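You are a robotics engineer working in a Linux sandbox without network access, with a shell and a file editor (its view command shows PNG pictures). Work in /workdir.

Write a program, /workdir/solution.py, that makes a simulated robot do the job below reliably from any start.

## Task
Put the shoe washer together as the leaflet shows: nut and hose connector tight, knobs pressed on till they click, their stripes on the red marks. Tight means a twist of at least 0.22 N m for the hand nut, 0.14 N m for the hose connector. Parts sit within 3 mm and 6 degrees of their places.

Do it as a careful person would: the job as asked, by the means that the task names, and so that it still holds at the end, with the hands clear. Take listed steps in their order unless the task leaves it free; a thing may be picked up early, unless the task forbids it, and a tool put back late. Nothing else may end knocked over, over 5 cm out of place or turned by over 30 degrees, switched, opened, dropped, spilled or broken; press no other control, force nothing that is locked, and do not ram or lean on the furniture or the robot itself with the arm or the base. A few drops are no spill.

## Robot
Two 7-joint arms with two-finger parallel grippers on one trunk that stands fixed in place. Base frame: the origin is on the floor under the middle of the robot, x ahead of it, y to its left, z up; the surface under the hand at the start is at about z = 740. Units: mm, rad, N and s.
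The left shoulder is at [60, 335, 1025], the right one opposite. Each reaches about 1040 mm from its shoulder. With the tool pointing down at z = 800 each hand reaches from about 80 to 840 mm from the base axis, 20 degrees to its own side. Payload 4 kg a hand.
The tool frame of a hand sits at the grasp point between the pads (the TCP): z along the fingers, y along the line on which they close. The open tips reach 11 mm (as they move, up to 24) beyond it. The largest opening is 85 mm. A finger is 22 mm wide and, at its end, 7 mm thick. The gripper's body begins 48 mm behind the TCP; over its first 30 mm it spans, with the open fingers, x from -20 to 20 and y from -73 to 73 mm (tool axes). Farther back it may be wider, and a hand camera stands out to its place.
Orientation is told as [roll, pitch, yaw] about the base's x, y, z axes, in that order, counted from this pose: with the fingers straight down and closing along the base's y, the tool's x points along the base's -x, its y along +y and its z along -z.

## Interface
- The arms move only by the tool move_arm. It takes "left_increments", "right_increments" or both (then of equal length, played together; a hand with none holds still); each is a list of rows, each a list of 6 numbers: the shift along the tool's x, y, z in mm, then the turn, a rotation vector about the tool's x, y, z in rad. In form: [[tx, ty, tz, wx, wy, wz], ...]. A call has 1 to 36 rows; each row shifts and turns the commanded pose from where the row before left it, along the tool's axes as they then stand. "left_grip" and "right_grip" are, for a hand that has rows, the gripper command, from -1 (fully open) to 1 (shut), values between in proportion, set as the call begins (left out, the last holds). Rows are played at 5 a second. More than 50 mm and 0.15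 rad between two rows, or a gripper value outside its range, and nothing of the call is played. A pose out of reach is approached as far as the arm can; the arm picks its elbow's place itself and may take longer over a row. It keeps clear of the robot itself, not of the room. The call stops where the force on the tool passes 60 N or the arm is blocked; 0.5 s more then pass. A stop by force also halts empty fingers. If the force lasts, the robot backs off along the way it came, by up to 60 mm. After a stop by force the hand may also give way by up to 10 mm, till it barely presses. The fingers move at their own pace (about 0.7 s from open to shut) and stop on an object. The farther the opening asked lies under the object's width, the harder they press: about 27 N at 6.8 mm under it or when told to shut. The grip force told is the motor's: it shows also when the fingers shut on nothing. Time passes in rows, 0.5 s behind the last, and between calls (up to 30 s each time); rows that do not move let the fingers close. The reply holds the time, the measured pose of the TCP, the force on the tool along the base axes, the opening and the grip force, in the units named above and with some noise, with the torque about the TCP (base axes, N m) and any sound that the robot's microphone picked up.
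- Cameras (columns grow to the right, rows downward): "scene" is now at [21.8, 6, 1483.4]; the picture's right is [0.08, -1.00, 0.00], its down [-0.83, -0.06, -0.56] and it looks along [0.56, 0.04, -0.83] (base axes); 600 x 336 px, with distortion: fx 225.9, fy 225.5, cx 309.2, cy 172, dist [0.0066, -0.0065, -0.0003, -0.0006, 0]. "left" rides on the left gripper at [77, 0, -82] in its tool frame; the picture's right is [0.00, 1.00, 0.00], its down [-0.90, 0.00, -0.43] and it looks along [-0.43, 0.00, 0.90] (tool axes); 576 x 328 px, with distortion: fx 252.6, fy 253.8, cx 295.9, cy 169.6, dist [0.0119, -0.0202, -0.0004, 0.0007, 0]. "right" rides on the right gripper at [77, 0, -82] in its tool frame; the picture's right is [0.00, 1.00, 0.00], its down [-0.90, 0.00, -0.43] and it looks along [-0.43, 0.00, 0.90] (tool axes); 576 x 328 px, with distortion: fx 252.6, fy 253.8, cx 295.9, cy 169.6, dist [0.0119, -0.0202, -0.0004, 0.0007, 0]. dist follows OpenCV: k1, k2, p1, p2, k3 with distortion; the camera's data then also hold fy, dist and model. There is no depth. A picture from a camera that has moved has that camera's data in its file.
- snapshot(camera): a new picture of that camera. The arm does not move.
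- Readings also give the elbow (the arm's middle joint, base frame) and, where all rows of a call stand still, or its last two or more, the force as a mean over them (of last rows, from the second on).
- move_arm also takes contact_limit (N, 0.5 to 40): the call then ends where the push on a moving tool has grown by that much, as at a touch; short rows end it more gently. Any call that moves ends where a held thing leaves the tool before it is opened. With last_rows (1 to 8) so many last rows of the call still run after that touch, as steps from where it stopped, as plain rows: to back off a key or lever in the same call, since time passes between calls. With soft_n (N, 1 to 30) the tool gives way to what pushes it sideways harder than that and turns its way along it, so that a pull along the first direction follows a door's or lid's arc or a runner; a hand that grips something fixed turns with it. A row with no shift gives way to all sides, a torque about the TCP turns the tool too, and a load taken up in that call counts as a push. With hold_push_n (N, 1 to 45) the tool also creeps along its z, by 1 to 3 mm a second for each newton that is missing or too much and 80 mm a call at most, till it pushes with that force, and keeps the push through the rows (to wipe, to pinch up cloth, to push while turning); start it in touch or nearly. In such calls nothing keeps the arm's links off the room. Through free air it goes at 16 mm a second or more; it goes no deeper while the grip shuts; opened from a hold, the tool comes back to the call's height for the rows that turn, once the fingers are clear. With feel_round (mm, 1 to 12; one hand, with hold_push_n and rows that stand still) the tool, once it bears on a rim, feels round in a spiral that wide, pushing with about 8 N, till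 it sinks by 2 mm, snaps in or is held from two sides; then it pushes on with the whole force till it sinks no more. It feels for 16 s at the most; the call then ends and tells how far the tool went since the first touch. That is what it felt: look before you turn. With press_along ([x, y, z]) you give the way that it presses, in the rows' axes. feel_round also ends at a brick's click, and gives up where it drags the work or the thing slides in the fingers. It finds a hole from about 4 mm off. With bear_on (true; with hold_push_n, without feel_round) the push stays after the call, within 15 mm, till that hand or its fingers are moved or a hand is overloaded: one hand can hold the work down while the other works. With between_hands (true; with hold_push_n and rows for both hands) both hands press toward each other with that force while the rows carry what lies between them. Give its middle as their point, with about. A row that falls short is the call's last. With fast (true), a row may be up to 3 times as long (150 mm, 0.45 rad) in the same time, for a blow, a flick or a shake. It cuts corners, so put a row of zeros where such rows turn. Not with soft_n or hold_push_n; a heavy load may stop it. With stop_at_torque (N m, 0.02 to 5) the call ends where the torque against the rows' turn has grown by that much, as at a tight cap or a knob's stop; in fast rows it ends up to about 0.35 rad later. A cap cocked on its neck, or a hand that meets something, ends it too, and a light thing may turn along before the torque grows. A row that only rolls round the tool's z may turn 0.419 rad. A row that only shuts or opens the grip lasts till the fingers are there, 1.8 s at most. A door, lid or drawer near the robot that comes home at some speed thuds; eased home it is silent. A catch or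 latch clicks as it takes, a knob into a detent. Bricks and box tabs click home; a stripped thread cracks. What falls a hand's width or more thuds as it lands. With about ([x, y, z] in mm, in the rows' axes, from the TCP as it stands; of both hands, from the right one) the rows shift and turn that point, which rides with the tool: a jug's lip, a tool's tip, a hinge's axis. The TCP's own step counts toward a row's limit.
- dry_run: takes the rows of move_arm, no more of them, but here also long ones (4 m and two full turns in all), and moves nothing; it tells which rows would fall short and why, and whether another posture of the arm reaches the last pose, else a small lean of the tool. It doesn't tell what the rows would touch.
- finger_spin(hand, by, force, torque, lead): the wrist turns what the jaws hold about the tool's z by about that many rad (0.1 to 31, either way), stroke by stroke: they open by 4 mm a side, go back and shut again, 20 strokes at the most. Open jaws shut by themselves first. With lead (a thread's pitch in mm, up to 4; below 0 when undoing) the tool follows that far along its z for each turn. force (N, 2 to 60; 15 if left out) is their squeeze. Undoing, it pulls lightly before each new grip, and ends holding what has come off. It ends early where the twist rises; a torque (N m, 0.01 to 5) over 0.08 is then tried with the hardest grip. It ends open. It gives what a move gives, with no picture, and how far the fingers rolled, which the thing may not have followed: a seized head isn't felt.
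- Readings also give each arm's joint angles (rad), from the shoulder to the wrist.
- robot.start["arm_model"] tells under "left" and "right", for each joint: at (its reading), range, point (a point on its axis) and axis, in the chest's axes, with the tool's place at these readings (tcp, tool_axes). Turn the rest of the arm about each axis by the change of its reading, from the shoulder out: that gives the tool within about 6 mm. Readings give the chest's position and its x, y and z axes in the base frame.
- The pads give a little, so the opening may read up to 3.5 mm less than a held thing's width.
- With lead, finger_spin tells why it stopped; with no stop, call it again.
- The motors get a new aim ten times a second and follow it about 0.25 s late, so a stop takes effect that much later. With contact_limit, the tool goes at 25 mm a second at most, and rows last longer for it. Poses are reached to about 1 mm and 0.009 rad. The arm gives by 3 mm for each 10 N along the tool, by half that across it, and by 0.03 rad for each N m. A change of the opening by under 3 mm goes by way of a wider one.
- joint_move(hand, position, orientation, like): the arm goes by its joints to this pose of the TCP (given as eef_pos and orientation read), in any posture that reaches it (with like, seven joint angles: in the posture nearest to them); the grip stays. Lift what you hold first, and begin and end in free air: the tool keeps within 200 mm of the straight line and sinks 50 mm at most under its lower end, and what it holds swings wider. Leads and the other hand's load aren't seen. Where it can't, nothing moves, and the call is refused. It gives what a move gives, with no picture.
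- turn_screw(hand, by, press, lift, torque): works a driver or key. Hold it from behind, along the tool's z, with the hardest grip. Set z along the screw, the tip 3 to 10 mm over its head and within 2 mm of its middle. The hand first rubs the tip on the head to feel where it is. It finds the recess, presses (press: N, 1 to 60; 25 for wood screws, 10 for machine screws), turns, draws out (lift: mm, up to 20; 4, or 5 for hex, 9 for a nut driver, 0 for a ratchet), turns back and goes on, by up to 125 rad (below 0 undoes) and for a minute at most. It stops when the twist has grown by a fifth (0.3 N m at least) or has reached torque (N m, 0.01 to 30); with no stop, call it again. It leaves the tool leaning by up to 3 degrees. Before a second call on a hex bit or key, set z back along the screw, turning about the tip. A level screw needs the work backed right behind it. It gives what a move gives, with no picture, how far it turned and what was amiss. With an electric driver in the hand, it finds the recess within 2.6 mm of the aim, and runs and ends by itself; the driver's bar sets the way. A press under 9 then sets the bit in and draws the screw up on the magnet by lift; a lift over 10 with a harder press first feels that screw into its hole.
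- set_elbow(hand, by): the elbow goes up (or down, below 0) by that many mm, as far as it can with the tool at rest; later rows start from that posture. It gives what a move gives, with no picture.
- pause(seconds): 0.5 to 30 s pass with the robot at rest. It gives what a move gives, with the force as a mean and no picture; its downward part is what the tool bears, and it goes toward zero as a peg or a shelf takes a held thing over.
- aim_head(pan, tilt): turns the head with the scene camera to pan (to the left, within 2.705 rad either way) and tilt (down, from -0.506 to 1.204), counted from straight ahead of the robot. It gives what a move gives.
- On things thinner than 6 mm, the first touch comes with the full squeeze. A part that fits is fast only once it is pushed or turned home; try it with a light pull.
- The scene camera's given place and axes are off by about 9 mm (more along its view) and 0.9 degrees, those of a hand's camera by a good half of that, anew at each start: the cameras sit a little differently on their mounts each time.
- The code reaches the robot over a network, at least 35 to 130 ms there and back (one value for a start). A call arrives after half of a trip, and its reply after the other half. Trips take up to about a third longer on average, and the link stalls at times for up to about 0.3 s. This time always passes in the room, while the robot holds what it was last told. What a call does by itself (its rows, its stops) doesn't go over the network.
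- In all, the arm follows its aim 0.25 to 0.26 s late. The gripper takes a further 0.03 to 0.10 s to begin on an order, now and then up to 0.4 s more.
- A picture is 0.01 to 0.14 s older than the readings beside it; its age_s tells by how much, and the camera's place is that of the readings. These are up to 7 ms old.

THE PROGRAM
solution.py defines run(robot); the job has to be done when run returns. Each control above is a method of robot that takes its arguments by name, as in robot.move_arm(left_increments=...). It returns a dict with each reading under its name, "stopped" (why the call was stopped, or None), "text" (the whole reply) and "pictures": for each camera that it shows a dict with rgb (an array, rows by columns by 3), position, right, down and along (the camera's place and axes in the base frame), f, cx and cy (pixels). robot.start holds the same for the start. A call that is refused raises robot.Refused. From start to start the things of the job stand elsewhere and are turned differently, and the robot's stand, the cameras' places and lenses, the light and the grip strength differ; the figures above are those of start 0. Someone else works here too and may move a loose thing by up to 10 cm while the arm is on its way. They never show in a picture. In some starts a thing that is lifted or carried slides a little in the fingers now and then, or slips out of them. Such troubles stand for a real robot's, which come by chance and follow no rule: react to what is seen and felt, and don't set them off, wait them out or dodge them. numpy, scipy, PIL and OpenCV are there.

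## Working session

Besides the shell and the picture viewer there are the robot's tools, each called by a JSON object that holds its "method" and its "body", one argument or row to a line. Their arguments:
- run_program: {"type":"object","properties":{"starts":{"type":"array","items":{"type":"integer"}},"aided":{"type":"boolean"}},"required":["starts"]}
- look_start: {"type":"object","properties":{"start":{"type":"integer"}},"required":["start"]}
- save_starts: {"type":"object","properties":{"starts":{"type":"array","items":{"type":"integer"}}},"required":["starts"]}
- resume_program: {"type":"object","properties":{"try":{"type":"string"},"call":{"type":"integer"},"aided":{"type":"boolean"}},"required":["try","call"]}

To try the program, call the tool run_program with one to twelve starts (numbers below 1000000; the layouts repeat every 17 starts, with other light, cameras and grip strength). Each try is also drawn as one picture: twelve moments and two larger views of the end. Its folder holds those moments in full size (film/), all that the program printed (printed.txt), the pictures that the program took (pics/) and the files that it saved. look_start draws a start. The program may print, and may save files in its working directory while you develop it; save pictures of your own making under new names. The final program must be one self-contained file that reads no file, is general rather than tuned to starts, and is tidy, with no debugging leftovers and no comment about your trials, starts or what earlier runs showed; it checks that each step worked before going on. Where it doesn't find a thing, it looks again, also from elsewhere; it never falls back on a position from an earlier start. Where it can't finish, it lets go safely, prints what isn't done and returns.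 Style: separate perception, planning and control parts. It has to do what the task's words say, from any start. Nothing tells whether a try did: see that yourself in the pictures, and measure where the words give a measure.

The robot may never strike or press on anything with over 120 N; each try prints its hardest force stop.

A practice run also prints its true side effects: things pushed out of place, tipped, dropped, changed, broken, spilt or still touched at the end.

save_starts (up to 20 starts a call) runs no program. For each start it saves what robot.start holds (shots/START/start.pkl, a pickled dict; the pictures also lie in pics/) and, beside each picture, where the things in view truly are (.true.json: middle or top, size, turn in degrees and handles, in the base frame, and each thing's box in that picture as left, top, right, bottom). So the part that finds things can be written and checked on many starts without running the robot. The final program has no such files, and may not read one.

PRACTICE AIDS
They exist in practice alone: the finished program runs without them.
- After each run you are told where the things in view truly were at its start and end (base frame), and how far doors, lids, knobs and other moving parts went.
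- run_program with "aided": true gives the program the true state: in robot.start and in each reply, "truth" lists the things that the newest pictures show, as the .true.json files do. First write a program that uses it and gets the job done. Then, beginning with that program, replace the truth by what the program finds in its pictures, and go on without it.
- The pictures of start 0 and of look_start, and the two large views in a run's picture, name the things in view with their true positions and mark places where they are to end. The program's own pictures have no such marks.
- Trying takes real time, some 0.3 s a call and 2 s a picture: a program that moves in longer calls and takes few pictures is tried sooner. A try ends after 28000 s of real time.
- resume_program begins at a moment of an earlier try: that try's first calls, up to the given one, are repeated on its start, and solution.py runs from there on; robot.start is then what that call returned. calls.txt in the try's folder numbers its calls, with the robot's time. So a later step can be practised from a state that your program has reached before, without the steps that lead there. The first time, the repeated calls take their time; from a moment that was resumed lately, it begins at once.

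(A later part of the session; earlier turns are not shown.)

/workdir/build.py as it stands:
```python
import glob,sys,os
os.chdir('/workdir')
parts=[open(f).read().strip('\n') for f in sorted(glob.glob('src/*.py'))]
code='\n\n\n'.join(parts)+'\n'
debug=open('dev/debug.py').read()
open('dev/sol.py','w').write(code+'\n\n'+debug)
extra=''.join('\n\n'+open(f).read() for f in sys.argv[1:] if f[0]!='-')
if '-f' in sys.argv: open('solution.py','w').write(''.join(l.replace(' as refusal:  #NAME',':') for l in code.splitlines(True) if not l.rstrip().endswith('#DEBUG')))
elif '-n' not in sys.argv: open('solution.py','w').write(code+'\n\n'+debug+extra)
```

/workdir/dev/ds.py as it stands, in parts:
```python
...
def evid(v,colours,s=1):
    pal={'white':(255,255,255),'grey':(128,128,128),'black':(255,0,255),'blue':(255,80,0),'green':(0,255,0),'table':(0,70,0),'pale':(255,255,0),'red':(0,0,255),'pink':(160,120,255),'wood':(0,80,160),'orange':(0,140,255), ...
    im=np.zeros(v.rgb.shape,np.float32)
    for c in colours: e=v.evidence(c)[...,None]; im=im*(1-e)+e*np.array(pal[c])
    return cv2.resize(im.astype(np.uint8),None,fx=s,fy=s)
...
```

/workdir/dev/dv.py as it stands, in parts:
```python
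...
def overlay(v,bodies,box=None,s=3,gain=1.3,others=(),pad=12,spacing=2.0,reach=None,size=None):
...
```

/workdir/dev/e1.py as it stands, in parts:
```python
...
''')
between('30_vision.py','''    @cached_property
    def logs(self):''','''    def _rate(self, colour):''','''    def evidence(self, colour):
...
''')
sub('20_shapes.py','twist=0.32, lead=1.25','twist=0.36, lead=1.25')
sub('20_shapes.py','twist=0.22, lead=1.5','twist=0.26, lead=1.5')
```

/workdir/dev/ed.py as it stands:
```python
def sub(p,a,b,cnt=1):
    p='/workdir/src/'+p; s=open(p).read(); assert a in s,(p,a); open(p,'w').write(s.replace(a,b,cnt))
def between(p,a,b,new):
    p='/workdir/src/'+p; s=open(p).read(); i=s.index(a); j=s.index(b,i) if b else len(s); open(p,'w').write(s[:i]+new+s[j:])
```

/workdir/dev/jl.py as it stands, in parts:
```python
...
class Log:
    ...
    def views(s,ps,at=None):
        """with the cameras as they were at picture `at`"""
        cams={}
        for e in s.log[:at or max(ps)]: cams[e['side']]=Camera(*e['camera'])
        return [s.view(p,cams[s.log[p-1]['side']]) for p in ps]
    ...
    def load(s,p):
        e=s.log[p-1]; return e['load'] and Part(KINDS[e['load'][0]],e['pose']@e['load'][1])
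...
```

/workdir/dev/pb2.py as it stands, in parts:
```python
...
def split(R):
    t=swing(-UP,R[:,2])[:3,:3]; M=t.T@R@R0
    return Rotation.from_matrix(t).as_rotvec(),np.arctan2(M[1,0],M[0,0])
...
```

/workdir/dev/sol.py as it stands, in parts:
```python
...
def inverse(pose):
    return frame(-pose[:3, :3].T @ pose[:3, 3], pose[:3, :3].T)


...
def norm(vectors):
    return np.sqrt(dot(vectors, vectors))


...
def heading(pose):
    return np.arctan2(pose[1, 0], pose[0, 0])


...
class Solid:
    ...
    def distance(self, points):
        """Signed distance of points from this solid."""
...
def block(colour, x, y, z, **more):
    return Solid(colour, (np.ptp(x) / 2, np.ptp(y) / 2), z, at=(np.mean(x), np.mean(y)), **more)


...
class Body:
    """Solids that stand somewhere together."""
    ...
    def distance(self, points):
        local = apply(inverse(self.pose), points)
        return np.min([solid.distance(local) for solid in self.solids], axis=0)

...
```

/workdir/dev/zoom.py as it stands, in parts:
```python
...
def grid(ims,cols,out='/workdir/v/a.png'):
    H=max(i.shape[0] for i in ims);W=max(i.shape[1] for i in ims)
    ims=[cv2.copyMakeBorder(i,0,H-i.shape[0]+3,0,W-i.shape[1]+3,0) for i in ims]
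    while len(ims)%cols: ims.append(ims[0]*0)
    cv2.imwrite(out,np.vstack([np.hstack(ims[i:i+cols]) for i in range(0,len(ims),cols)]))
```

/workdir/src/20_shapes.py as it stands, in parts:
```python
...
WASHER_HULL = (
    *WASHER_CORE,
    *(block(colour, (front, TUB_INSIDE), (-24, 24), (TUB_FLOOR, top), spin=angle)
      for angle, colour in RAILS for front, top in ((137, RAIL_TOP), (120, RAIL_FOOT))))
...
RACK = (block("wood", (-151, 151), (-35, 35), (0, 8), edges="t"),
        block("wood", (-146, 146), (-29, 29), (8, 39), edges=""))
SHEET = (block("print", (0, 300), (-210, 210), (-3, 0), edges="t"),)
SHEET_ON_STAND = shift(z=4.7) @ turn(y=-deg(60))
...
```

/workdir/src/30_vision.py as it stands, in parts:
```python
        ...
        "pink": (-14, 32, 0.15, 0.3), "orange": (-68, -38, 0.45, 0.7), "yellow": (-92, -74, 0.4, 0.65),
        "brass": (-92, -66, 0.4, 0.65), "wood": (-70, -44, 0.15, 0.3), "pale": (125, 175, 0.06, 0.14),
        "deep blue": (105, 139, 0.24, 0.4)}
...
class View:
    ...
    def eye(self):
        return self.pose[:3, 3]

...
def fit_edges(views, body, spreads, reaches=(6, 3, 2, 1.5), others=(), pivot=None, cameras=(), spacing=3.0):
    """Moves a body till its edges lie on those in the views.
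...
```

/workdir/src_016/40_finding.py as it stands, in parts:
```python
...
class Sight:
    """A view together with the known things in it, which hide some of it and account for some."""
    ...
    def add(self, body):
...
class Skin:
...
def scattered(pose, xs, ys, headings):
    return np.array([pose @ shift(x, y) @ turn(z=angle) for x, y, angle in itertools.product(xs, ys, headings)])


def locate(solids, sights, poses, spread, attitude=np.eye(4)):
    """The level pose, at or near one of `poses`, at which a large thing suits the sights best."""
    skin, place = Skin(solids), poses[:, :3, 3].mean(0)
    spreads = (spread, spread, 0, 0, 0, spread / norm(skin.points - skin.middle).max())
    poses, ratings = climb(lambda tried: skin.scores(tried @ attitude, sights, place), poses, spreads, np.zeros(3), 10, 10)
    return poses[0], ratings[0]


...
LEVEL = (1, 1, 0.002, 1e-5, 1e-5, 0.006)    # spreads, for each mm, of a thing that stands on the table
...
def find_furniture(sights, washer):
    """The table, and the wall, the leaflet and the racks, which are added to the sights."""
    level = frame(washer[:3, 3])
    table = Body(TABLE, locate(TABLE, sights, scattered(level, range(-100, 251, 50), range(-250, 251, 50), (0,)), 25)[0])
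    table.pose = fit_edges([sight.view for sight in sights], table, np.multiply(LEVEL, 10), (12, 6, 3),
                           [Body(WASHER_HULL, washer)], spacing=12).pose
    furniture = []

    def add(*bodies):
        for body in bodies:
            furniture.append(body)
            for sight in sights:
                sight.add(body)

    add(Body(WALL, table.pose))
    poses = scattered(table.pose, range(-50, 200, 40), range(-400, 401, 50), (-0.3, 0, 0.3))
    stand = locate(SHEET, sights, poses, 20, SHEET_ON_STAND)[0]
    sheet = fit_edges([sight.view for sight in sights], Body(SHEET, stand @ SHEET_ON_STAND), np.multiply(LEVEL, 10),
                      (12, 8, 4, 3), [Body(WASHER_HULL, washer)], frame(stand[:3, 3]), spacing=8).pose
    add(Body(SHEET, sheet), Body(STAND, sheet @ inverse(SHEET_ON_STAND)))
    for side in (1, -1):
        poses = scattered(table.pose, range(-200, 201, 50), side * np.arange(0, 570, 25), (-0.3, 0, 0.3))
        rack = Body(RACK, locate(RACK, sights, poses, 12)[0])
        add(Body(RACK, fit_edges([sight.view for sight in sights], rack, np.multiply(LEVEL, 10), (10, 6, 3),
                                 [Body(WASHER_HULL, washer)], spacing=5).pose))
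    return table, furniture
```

View /workdir/v/a.png

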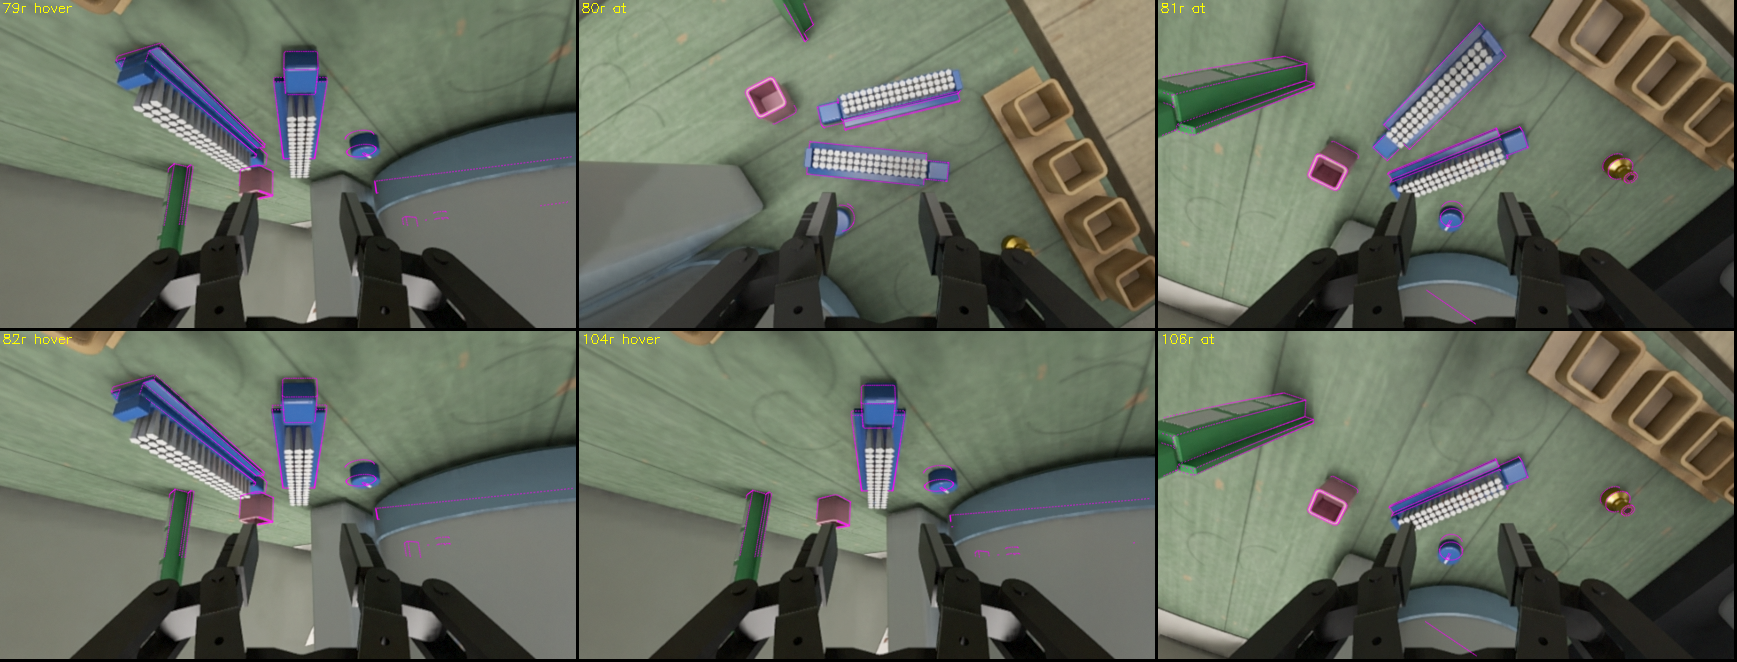

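```bash
cd /workdir/dev && export OMP_NUM_THREADS=1 OPENBLAS_NUM_THREADS=1 && cat > f1.py <<'E'
from jl import *
for d in sorted(glob.glob('/workdir/runs/01[468]_start*')):
    try: log=pickle.load(open(d+'/log.pkl','rb'))
    except Exception: continue
    e=log[-1]
    if e['table'] is None: continue
    T=inverse(e['table']); n=int(d.split('start')[1])
    print(d[-12:],n%17,'washer',np.round((T@e['washer'])[:2,3]),'table',np.round(e['table'][:2,3]),f"{np.degrees(heading(e['table'])):.0f}",*[f"| {np.round((T@p)[:2,3])} {np.degrees(heading(T@p)):.0f}" for p in e['furniture'][2:]])
E
python3 f1.py; cat > f2.py <<'E'
from jl import *
L=Log(18,103); vs=L.views(range(13,24),at=24)
grid([x for i in (6,7,8,9,10) for x in (overlay(vs[i],[],'all',1,1.0),evid(vs[i],['table','wood','orange','brass']))],4)
for i in (7,8,9): print(vs[i].camera.cast,vs[i].camera.level)
E
python3 f2.py
```

```text
/014_start13 13 washer [-120.  -92.] table [591.  50.] -0 | [116. 367.] -5 | [-193.  315.] 0 | [-192. -516.] 0
/014_start15 15 washer [-130. -100.] table [641. 250.] -0 | [135. 339.] 0 | [-161.  315.] 0 | [-159. -515.] 0
/014_start16 16 washer [-157.  -94.] table [691. 150.] -0 | [128. 294.] -3 | [-160.  315.] 0 | [-159. -515.] 0
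s/014_start6 6 washer [-140. -100.] table [540. 100.] -0 | [131. 279.] 2 | [-159.  315.] 0 | [-159. -516.] 0
s/014_start9 9 washer [-94. -98.] table [593. 100.] -0 | [118. 315.] 4 | [-145.  305.] -3 | [-160. -515.] 0
/016_start20 3 washer [-152. -106.] table [691.  51.] -0 | [131. 336.] -0 | [-139.  309.] 0 | [-159. -516.] 0
/016_start21 4 washer [-151.  -90.] table [591. 100.] -0 | [122. 313.] 4 | [-157.  308.] 0 | [-147. -503.] -2
/016_start22 5 washer [-135. -153.] table [540. 151.] -0 | [153. 299.] -0 | [-154.  264.] 0 | [-158. -567.] 0
/016_start23 6 washer [-140. -101.] table [541. 101.] -0 | [131. 280.] 3 | [-160.  315.] 0 | [-159. -516.] 0
/016_start24 7 washer [-173. -167.] table [541. 152.] -0 | [108. 285.] 1 | [-161.  263.] 0 | [-158. -567.] 0
/016_start25 8 washer [-140.  -95.] table [642. 200.] -0 | [127. 260.] -3 | [-161.  314.] 0 | [-160. -516.] 0
/016_start27 10 washer [-115.  -84.] table [540.  49.] -0 | [109. 327.] -5 | [-160.  315.] 0 | [-159. -515.] 0
/016_start29 12 washer [-162. -106.] table [541.  99.] -0 | [115. 275.] 4 | [-160.  315.] 0 | [-159. -515.] 0
/016_start31 14 washer [-141. -101.] table [591. 100.] -0 | [125. 335.] -1 | [-159.  312.] -1 | [-159. -516.] 0
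018_start100 15 washer [-131. -101.] table [640. 250.] -0 | [135. 339.] 0 | [-155.  314.] 0 | [-159. -517.] 0
018_start101 16 washer [-157.  -94.] table [691. 150.] -0 | [128. 294.] -3 | [-160.  315.] 0 | [-159. -516.] 0
018_start102 0 washer [-140. -100.] table [590.  99.] -0 | [114. 260.] 1 | [-161.  315.] 0 | [-180. -510.] 0
018_start103 1 washer [-157. -137.] table [592. 147.] -0 | [135. 248.] 1 | [-161.  267.] 0 | [-150. -125.] -17
018_start104 2 washer [-163. -140.] table [541.  76.] -0 | [128. 343.] -2 | [-161.  287.] 0 | [-158. -543.] 0
018_start111 9 washer [-93. -98.] table [592. 100.] -0 | [118. 315.] 4 | [-145.  305.] -3 | [-159. -516.] 0
018_start113 11 washer [-137. -147.] table [691. 310.] -0 | [127. 283.] -2 | [-171.  243.] -1 | [-100. -100.] -17
018_start115 13 washer [-120.  -92.] table [591.  50.] -0 | [117. 367.] -5 | [-160.  315.] 0 | [-153. -515.] 0
[0.02 0.02] 4.556104167060027
[0.02 0.02] 4.556104167060027
[0.02 0.02] 4.556104167060027
```

View /workdir/v/a.png

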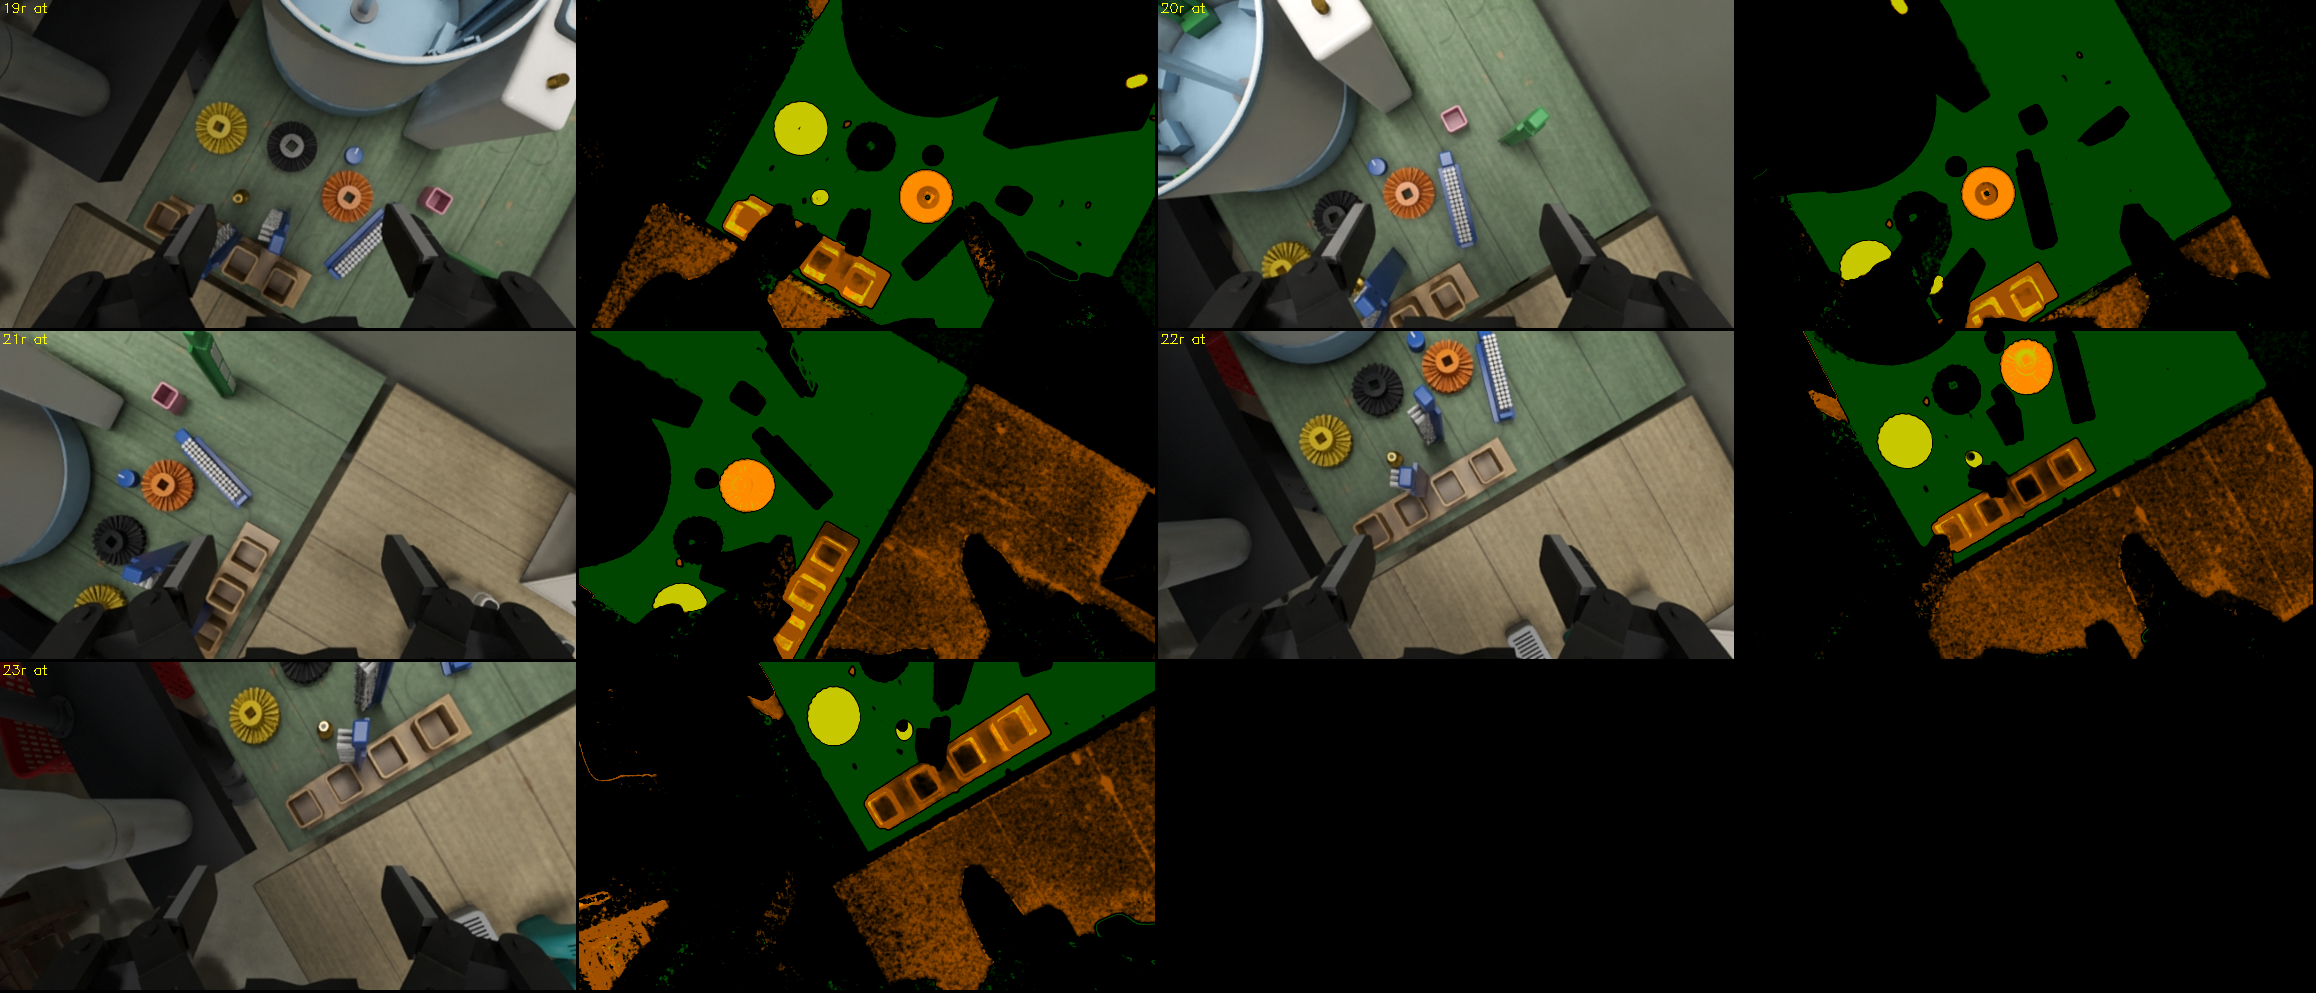

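```bash
cd /workdir/dev && export OMP_NUM_THREADS=1 OPENBLAS_NUM_THREADS=1 && cat > e2.py <<'E'
from ed import *
sub('30_vision.py','"wood": (-70, -44, 0.15, 0.3)','"wood": (-70, -40, 0.1, 0.22)')
sub('20_shapes.py','''SHEET = (block''','''RACK_ON_TABLE = (*RACK, block("table", (-185, 185), (-50, 50), (-1, 0)))
SHEET = (block''')
between('40_finding.py','''    for side in (1, -1):
        poses = scattered(table.pose, range(-200, 201, 50)''','''    return table, furniture''','''    for side in (1, -1):
        poses = scattered(table.pose, range(-200, 201, 50), side * np.arange(0, 590, 25), (-0.3, 0, 0.3))
        poses = poses[Body(WASHER_HULL, washer).distance(poses[:, :3, 3]) > 50]
        rack = Body(RACK, locate(RACK_ON_TABLE, sights, poses, 12)[0])
        add(Body(RACK, fit_edges([sight.view for sight in sights], rack, np.multiply(LEVEL, 10), (14, 10, 6, 3),
                                 [Body(WASHER_HULL, washer)], spacing=5).pose))
''')
E
python3 e2.py; cd ..; python3 build.py -n; cd dev; cat > f3.py <<'E'
from jl import *
import sys
ds=sorted(glob.glob('/workdir/runs/01[468]_start*'))[int(sys.argv[1])::2]
for d in ds:
    try: L=Log(int(d.split('/')[-1][:3]),int(d.split('start')[1]))
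    except Exception: continue
    first=next((i for i,e in enumerate(L.log) if e['table'] is not None),None)
    if first is None: continue
    vs=L.views(range(1,first+1),at=first+1); vs=[v for v in vs if v.eye[2]>0]; W=L.log[first]['washer']
    own=[v for i,v in enumerate(vs) if norm((v.eye-W[:3,3])[:2])>0 and i not in (0,1,2,12,13,14)]
    sights=[Sight(v,[Body(WASHER_HULL,W)]) for v in own]
    table,F=find_furniture(sights,W); T=inverse(table.pose); n=int(d.split('start')[1])
    sh=[fit_edges(own,b,np.multiply(LEVEL,.1),(2,),[Body(WASHER_HULL,W)],spacing=5).share for b in F[3:]]
    print(d[-12:],n%17,first,*[f"| {np.round((T@b.pose)[:2,3])} {np.degrees(heading(T@b.pose)):.0f}" for b in F[2:]],np.round(sh,2),flush=True)
E
(python3 f3.py 0 > /tmp/a0 & python3 f3.py 1 > /tmp/a1; wait); sort /tmp/a0 /tmp/a1
```

```text
/014_start13 13 23 | [115. 366.] -5 | [-160.  315.] 0 | [-155. -516.] 0 [0.92 0.87]
/014_start15 15 21 | [134. 339.] 0 | [-161.  315.] 0 | [-159. -516.] 0 [0.92 0.81]
/014_start16 16 23 | [128. 294.] -3 | [-160.  315.] 0 | [-159. -516.] 0 [0.94 0.92]
/016_start20 3 23 | [140. 339.] -4 | [-139.  309.] 0 | [-159. -516.] 0 [0.89 0.8 ]
/016_start21 4 23 | [122. 314.] 4 | [-157.  308.] 0 | [-155. -502.] -2 [0.93 0.89]
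/016_start22 5 23 | [121. 332.] -2 | [-161.  295.] 0 | [-158. -536.] 0 [0.9 0.9]
/016_start23 6 23 | [131. 279.] 3 | [-160.  315.] 0 | [-159. -516.] 0 [0.9  0.81]
/016_start24 7 23 | [109. 335.] 1 | [-160.  314.] 0 | [-158. -516.] 0 [0.93 0.91]
/016_start25 8 23 | [127. 244.] -3 | [-161.  298.] 0 | [-159. -532.] 0 [0.9  0.86]
/016_start27 10 23 | [108. 327.] -5 | [-160.  315.] 0 | [-158. -515.] 0 [0.84 0.91]
/016_start29 12 23 | [115. 275.] 4 | [-160.  315.] 0 | [-159. -515.] 0 [0.85 0.89]
/016_start31 14 23 | [125. 335.] -1 | [-159.  312.] -1 | [-159. -516.] 0 [0.9  0.81]
018_start100 15 23 | [135. 339.] 0 | [-155.  314.] 0 | [-159. -517.] 0 [0.88 0.84]
018_start101 16 23 | [128. 294.] -3 | [-160.  315.] 0 | [-159. -516.] 0 [0.91 0.84]
018_start102 0 23 | [114. 259.] 1 | [-161.  315.] 0 | [-173. -510.] 0 [0.85 0.81]
018_start103 1 23 | [135. 297.] 1 | [-161.  315.] 0 | [-157. -546.] 1 [0.9 0.9]
018_start104 2 23 | [128. 370.] -2 | [-161.  315.] 0 | [-158. -515.] 0 [0.75 0.74]
018_start111 9 23 | [118. 315.] 4 | [-145.  305.] -3 | [-159. -516.] 0 [0.95 0.86]
018_start113 11 23 | [128. 343.] -2 | [-170.  302.] -1 | [-152. -516.] 0 [0.91 0.85]
018_start115 13 23 | [116. 368.] -5 | [-160.  315.] 0 | [-153. -515.] 0 [0.9  0.82]
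s/014_start6 6 23 | [131. 280.] 3 | [-154.  315.] 0 | [-159. -516.] 0 [0.86 0.85]
s/014_start9 9 23 | [118. 316.] 4 | [-145.  305.] -3 | [-160. -515.] 0 [0.87 0.9 ]
```

```bash
cd /workdir && grep -h -o -E "plan [a-z ]+ @.* opening=[0-9.]+" runs/01[468]_*/printed.txt | sed -E 's/@.* opening/opening/' | sort | uniq -c; cat dev/g1.py; for s in 100 104 102 111 115 101; do echo == $s; grep -E "Trying|UNWIND|no way|HEARD|STOP" runs/018_start$s/printed.txt | sed -E 's/ r[0-9]+ c[0-9]+//' | grep -v snap | cut -c1-130; done
```

```text
     24 plan black brush ring opening=62.00
     22 plan hand nut opening=64.00
     24 plan hose connector opening=50.50
     53 plan knob opening=54.00
     14 plan lint filter opening=38.00
      1 plan lint filter opening=44.00
     35 plan lint filter opening=45.00
     28 plan orange brush ring opening=62.00
     27 plan soap cup opening=58.00
      5 plan soap cup opening=66.82
     56 plan spacer opening=56.70
     46 plan wall brush opening=38.00
      7 plan wall brush opening=44.00
    128 plan wall brush opening=45.00
      8 plan wall brush opening=54.00
      2 plan wall brush opening=62.00
     18 plan wash disc opening=66.00
      5 plan wash disc opening=67.50
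     23 plan yellow brush ring opening=62.00
from ds import *
import sys
for n in map(int,sys.argv[1].split(',')):
    vs,W,table,F,parts=world(n); st=pickle.load(open(f'/workdir/shots/{n}/start.pkl','rb'))
    sc=Scene(W); sc.table,sc.furniture,sc.loose=table,F,parts; arms=[Arm(s,st) for s in SIDES]; P=Planner(sc,arms); row=[]; t=time.time()
    for step in sc.steps:
        while sc.vacant(step):
            seats=sc.vacant(step); k=seats[0].kind
            if not sc.parts(k): row.append(f'{k.name[:5]}:none'); sc.filled[seats[0]]=seats[0].pose; continue
            pl=P.direct_plans(seats) or P.twisting_plans(seats); tag=''
            if not pl and sum('RELAY' in r for r in row[-3:])<3: t0=time.time(); pl=P.relay_plans(seats); tag=f'RELAY{time.time()-t0:.0f}s'
            if not pl: row.append(f'{k.name[:5]}:NOPLAN{sc.parts(k)[0].middle.round()}'); sc.filled[seats[0]]=seats[0].pose; sc.loose.remove(sc.parts(k)[0]); continue
            p=pl[0]; sc.loose.remove(p.part); load=Part(k,inverse(p.tool)@turned(p.part.pose,p.twist))
            pc=P.placings(p.arm,load,p.width,[p.seat],p.tool)
            if not pc: row.append('NOPLACE'); sc.filled[p.seat]=p.seat.pose; continue
            T=W@pc[0].goal@inverse(load.pose)
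            r1=next(Room(p.arm,P.obstacles(p.arm)+[p.part],p.opening).routes(p.arm.rest,p.hover),None)
            r2=next(Room(p.arm,P.obstacles(p.arm),p.width,load).routes(lifted(p.tool,[70])[0],raised(T,p.seat.entry+ABOVE_MOUTH)),None)
            row.append(f"{k.name[:5]}{tag}:{p.arm.side[0]}{p.cost:.1f}/{np.degrees(slant(p.tool)):.0f}>{np.degrees(slant(T)):.0f}"+(f'd{pc[0].drop:.0f}' if pc[0].drop else '')+('TW' if p.twist else '')+('n' if p.opening<p.width+15 else '')+('' if r1 is not None else 'NOR1')+('' if r2 is not None else 'NOR2')+(f'w{p.width:.0f}z{(inverse(p.part.pose)@p.tool)[2,3]:.0f}@{T[:2,3].round()}{"lie" if lean(p.seat.pose)>1 else ""}' if tag else ''))
            if tag: sc.loose.append(Part(k,W@pc[0].goal))
            else: sc.filled[p.seat]=pc[0].goal
    print(n,round(time.time()-t),' '.join(r for r in row if any(c.isupper() for c in r) or float(r.split(':')[1][1:4])>2.3 and r[:4]!='wash'),flush=True)
== 100
t4 p0 UNWIND @[383.9, 252.9, 1146.7] yaw -115.2 lean 180 side=left q=[2.04 -0.25 1.51 1.52 0.25 1.64 1.50]
t314 p33 HEARD  what=thud
t314 p33 STOP @[437.7, -63.6, 1062.6] yaw 21.6 lean 166 text=time: 314.5 left_eef_pos: [384.5, 597.0, 1118.8] left_orientation: [-
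Trying again: the orange brush ring left the fingers.
t1113 p78 HEARD  what=thud
t1113 p78 STOP @[413.0, -81.6, 1039.3] yaw -36.1 lean 172 text=time: 1112.9 left_eef_pos: [413.0, -81.6, 1039.3] left_orientation:
Trying again: the knob left the fingers.
== 104
t127 p23 no way @[289.3, 207.1, 868.2] yaw -4.6 lean 153 side=right q=[-2.17 1.00 -2.02 1.66 0.49 1.76 1.21]
Trying again: the fingers missed the wash disc.
t272 p29 UNWIND @[400.3, -300.1, 870.4] yaw -89.0 lean 180 side=right q=[-2.18 -0.94 -1.54 2.08 -0.99 1.30 -0.51]
t795 p53 UNWIND @[382.3, 603.6, 1120.5] yaw -0.2 lean 169 side=left q=[1.37 -0.71 1.30 1.50 0.69 1.60 0.04]
t856 p56 UNWIND @[377.5, -605.9, 1121.2] yaw 0.1 lean 168 side=right q=[1.31 -0.63 1.39 1.50 0.59 1.53 0.15]
t984 p63 UNWIND @[513.5, -71.6, 1166.8] yaw -3.6 lean 180 side=right q=[-2.27 -0.73 -1.83 0.69 -0.81 2.05 -0.16]
t986 p63 joint move refused  why=it found no way there; nothing moved
t988 p63 joint move refused  why=it found no way there; nothing moved
t990 p63 joint move refused  why=it found no way there; nothing moved
t992 p63 joint move refused  why=it found no way there; nothing moved
t995 p63 joint move refused  why=it found no way there; nothing moved
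t997 p63 joint move refused  why=it found no way there; nothing moved
t1023 p65 UNWIND @[514.5, -70.3, 1201.2] yaw -3.7 lean 180 side=right q=[-2.57 -0.62 -2.78 0.48 -0.24 2.06 -0.45]
== 102
t164 p23 UNWIND @[348.2, 256.6, 864.8] yaw 3.4 lean 153 side=right q=[-1.57 -0.95 -2.52 1.19 -0.07 0.91 -1.13]
t370 p36 STOP @[801.1, 84.1, 956.2] yaw -85.7 lean 146 text=time: 370.1 left_eef_pos: [801.1, 84.1, 956.2] left_orientation: [-0.2
Trying again: the spacer left the fingers.
Trying again: no spacer can be gripped.
t466 p47 STOP @[295.2, -241.1, 852.8] yaw -4.8 lean 166 text=time: 466.1 left_eef_pos: [378.4, 603.8, 1119.3] left_orientation: [0
Trying again: the yellow brush ring left the fingers.
t793 p61 UNWIND @[386.3, 606.6, 1123.4] yaw -0.5 lean 169 side=left q=[1.42 -0.29 1.96 1.47 0.17 1.40 0.57]
t1192 p86 STOP @[336.1, -339.8, 837.7] yaw -91.8 lean 166 text=time: 1191.8 left_eef_pos: [336.1, -339.8, 837.7] left_orientation:
Trying again: the knob left the fingers.
== 111
t738 p53 UNWIND @[379.0, 605.3, 1119.3] yaw -0.1 lean 169 side=left q=[1.58 -0.19 2.30 1.50 0.01 1.37 0.73]
== 115
t165 p23 UNWIND @[334.3, 211.1, 867.1] yaw -2.8 lean 153 side=right q=[-1.58 -0.85 -2.63 1.34 0.09 0.87 -1.33]
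t316 p33 HEARD  what=thud
t316 p33 STOP @[597.6, -280.8, 1004.6] yaw -86.9 lean 180 text=time: 315.7 left_eef_pos: [377.9, 606.0, 1117.0] left_orientation: 
Trying again: the orange brush ring left the fingers.
Trying again: the wall brush didn't go in.
t1082 p66 UNWIND @[377.9, 605.8, 1122.3] yaw 0.1 lean 168 side=left q=[1.73 -0.16 2.50 1.50 -0.05 1.37 0.79]
t1209 p75 HEARD  what=thud
t1209 p75 STOP @[499.1, -264.7, 1177.7] yaw 64.3 lean 180 text=time: 1208.7 left_eef_pos: [379.1, 605.9, 1121.3] left_orientation:
Trying again: the lint filter left the fingers.
Trying again: no lint filter can be gripped.
t1326 p87 UNWIND @[429.5, -313.1, 856.9] yaw -112.6 lean 157 side=left q=[-1.71 -1.11 -2.23 0.97 -0.72 0.97 1.21]
Trying again: the fingers missed the knob.
Trying again: the soap cup wasn't where it had been.
== 101
Trying again: the fingers missed the black brush ring.
Trying again: the spacer wasn't where it had been.
t818 p61 UNWIND @[381.4, 606.5, 1119.4] yaw 0.1 lean 169 side=left q=[1.30 -0.42 1.67 1.50 0.34 1.41 0.39]
Trying again: the wall brush left the fingers.
t846 p62 STOP @[650.7, 536.9, 987.1] yaw -28.3 lean 153 text=time: 845.8 left_eef_pos: [650.7, 536.9, 987.1] left_orientation: [-0
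t1296 p91 HEARD  what=thud
t1296 p91 STOP @[549.9, -204.4, 1009.3] yaw -44.1 lean 158 text=time: 1295.7 left_eef_pos: [380.2, 605.9, 1120.6] left_orientation
Trying again: the hose connector left the fingers.
```

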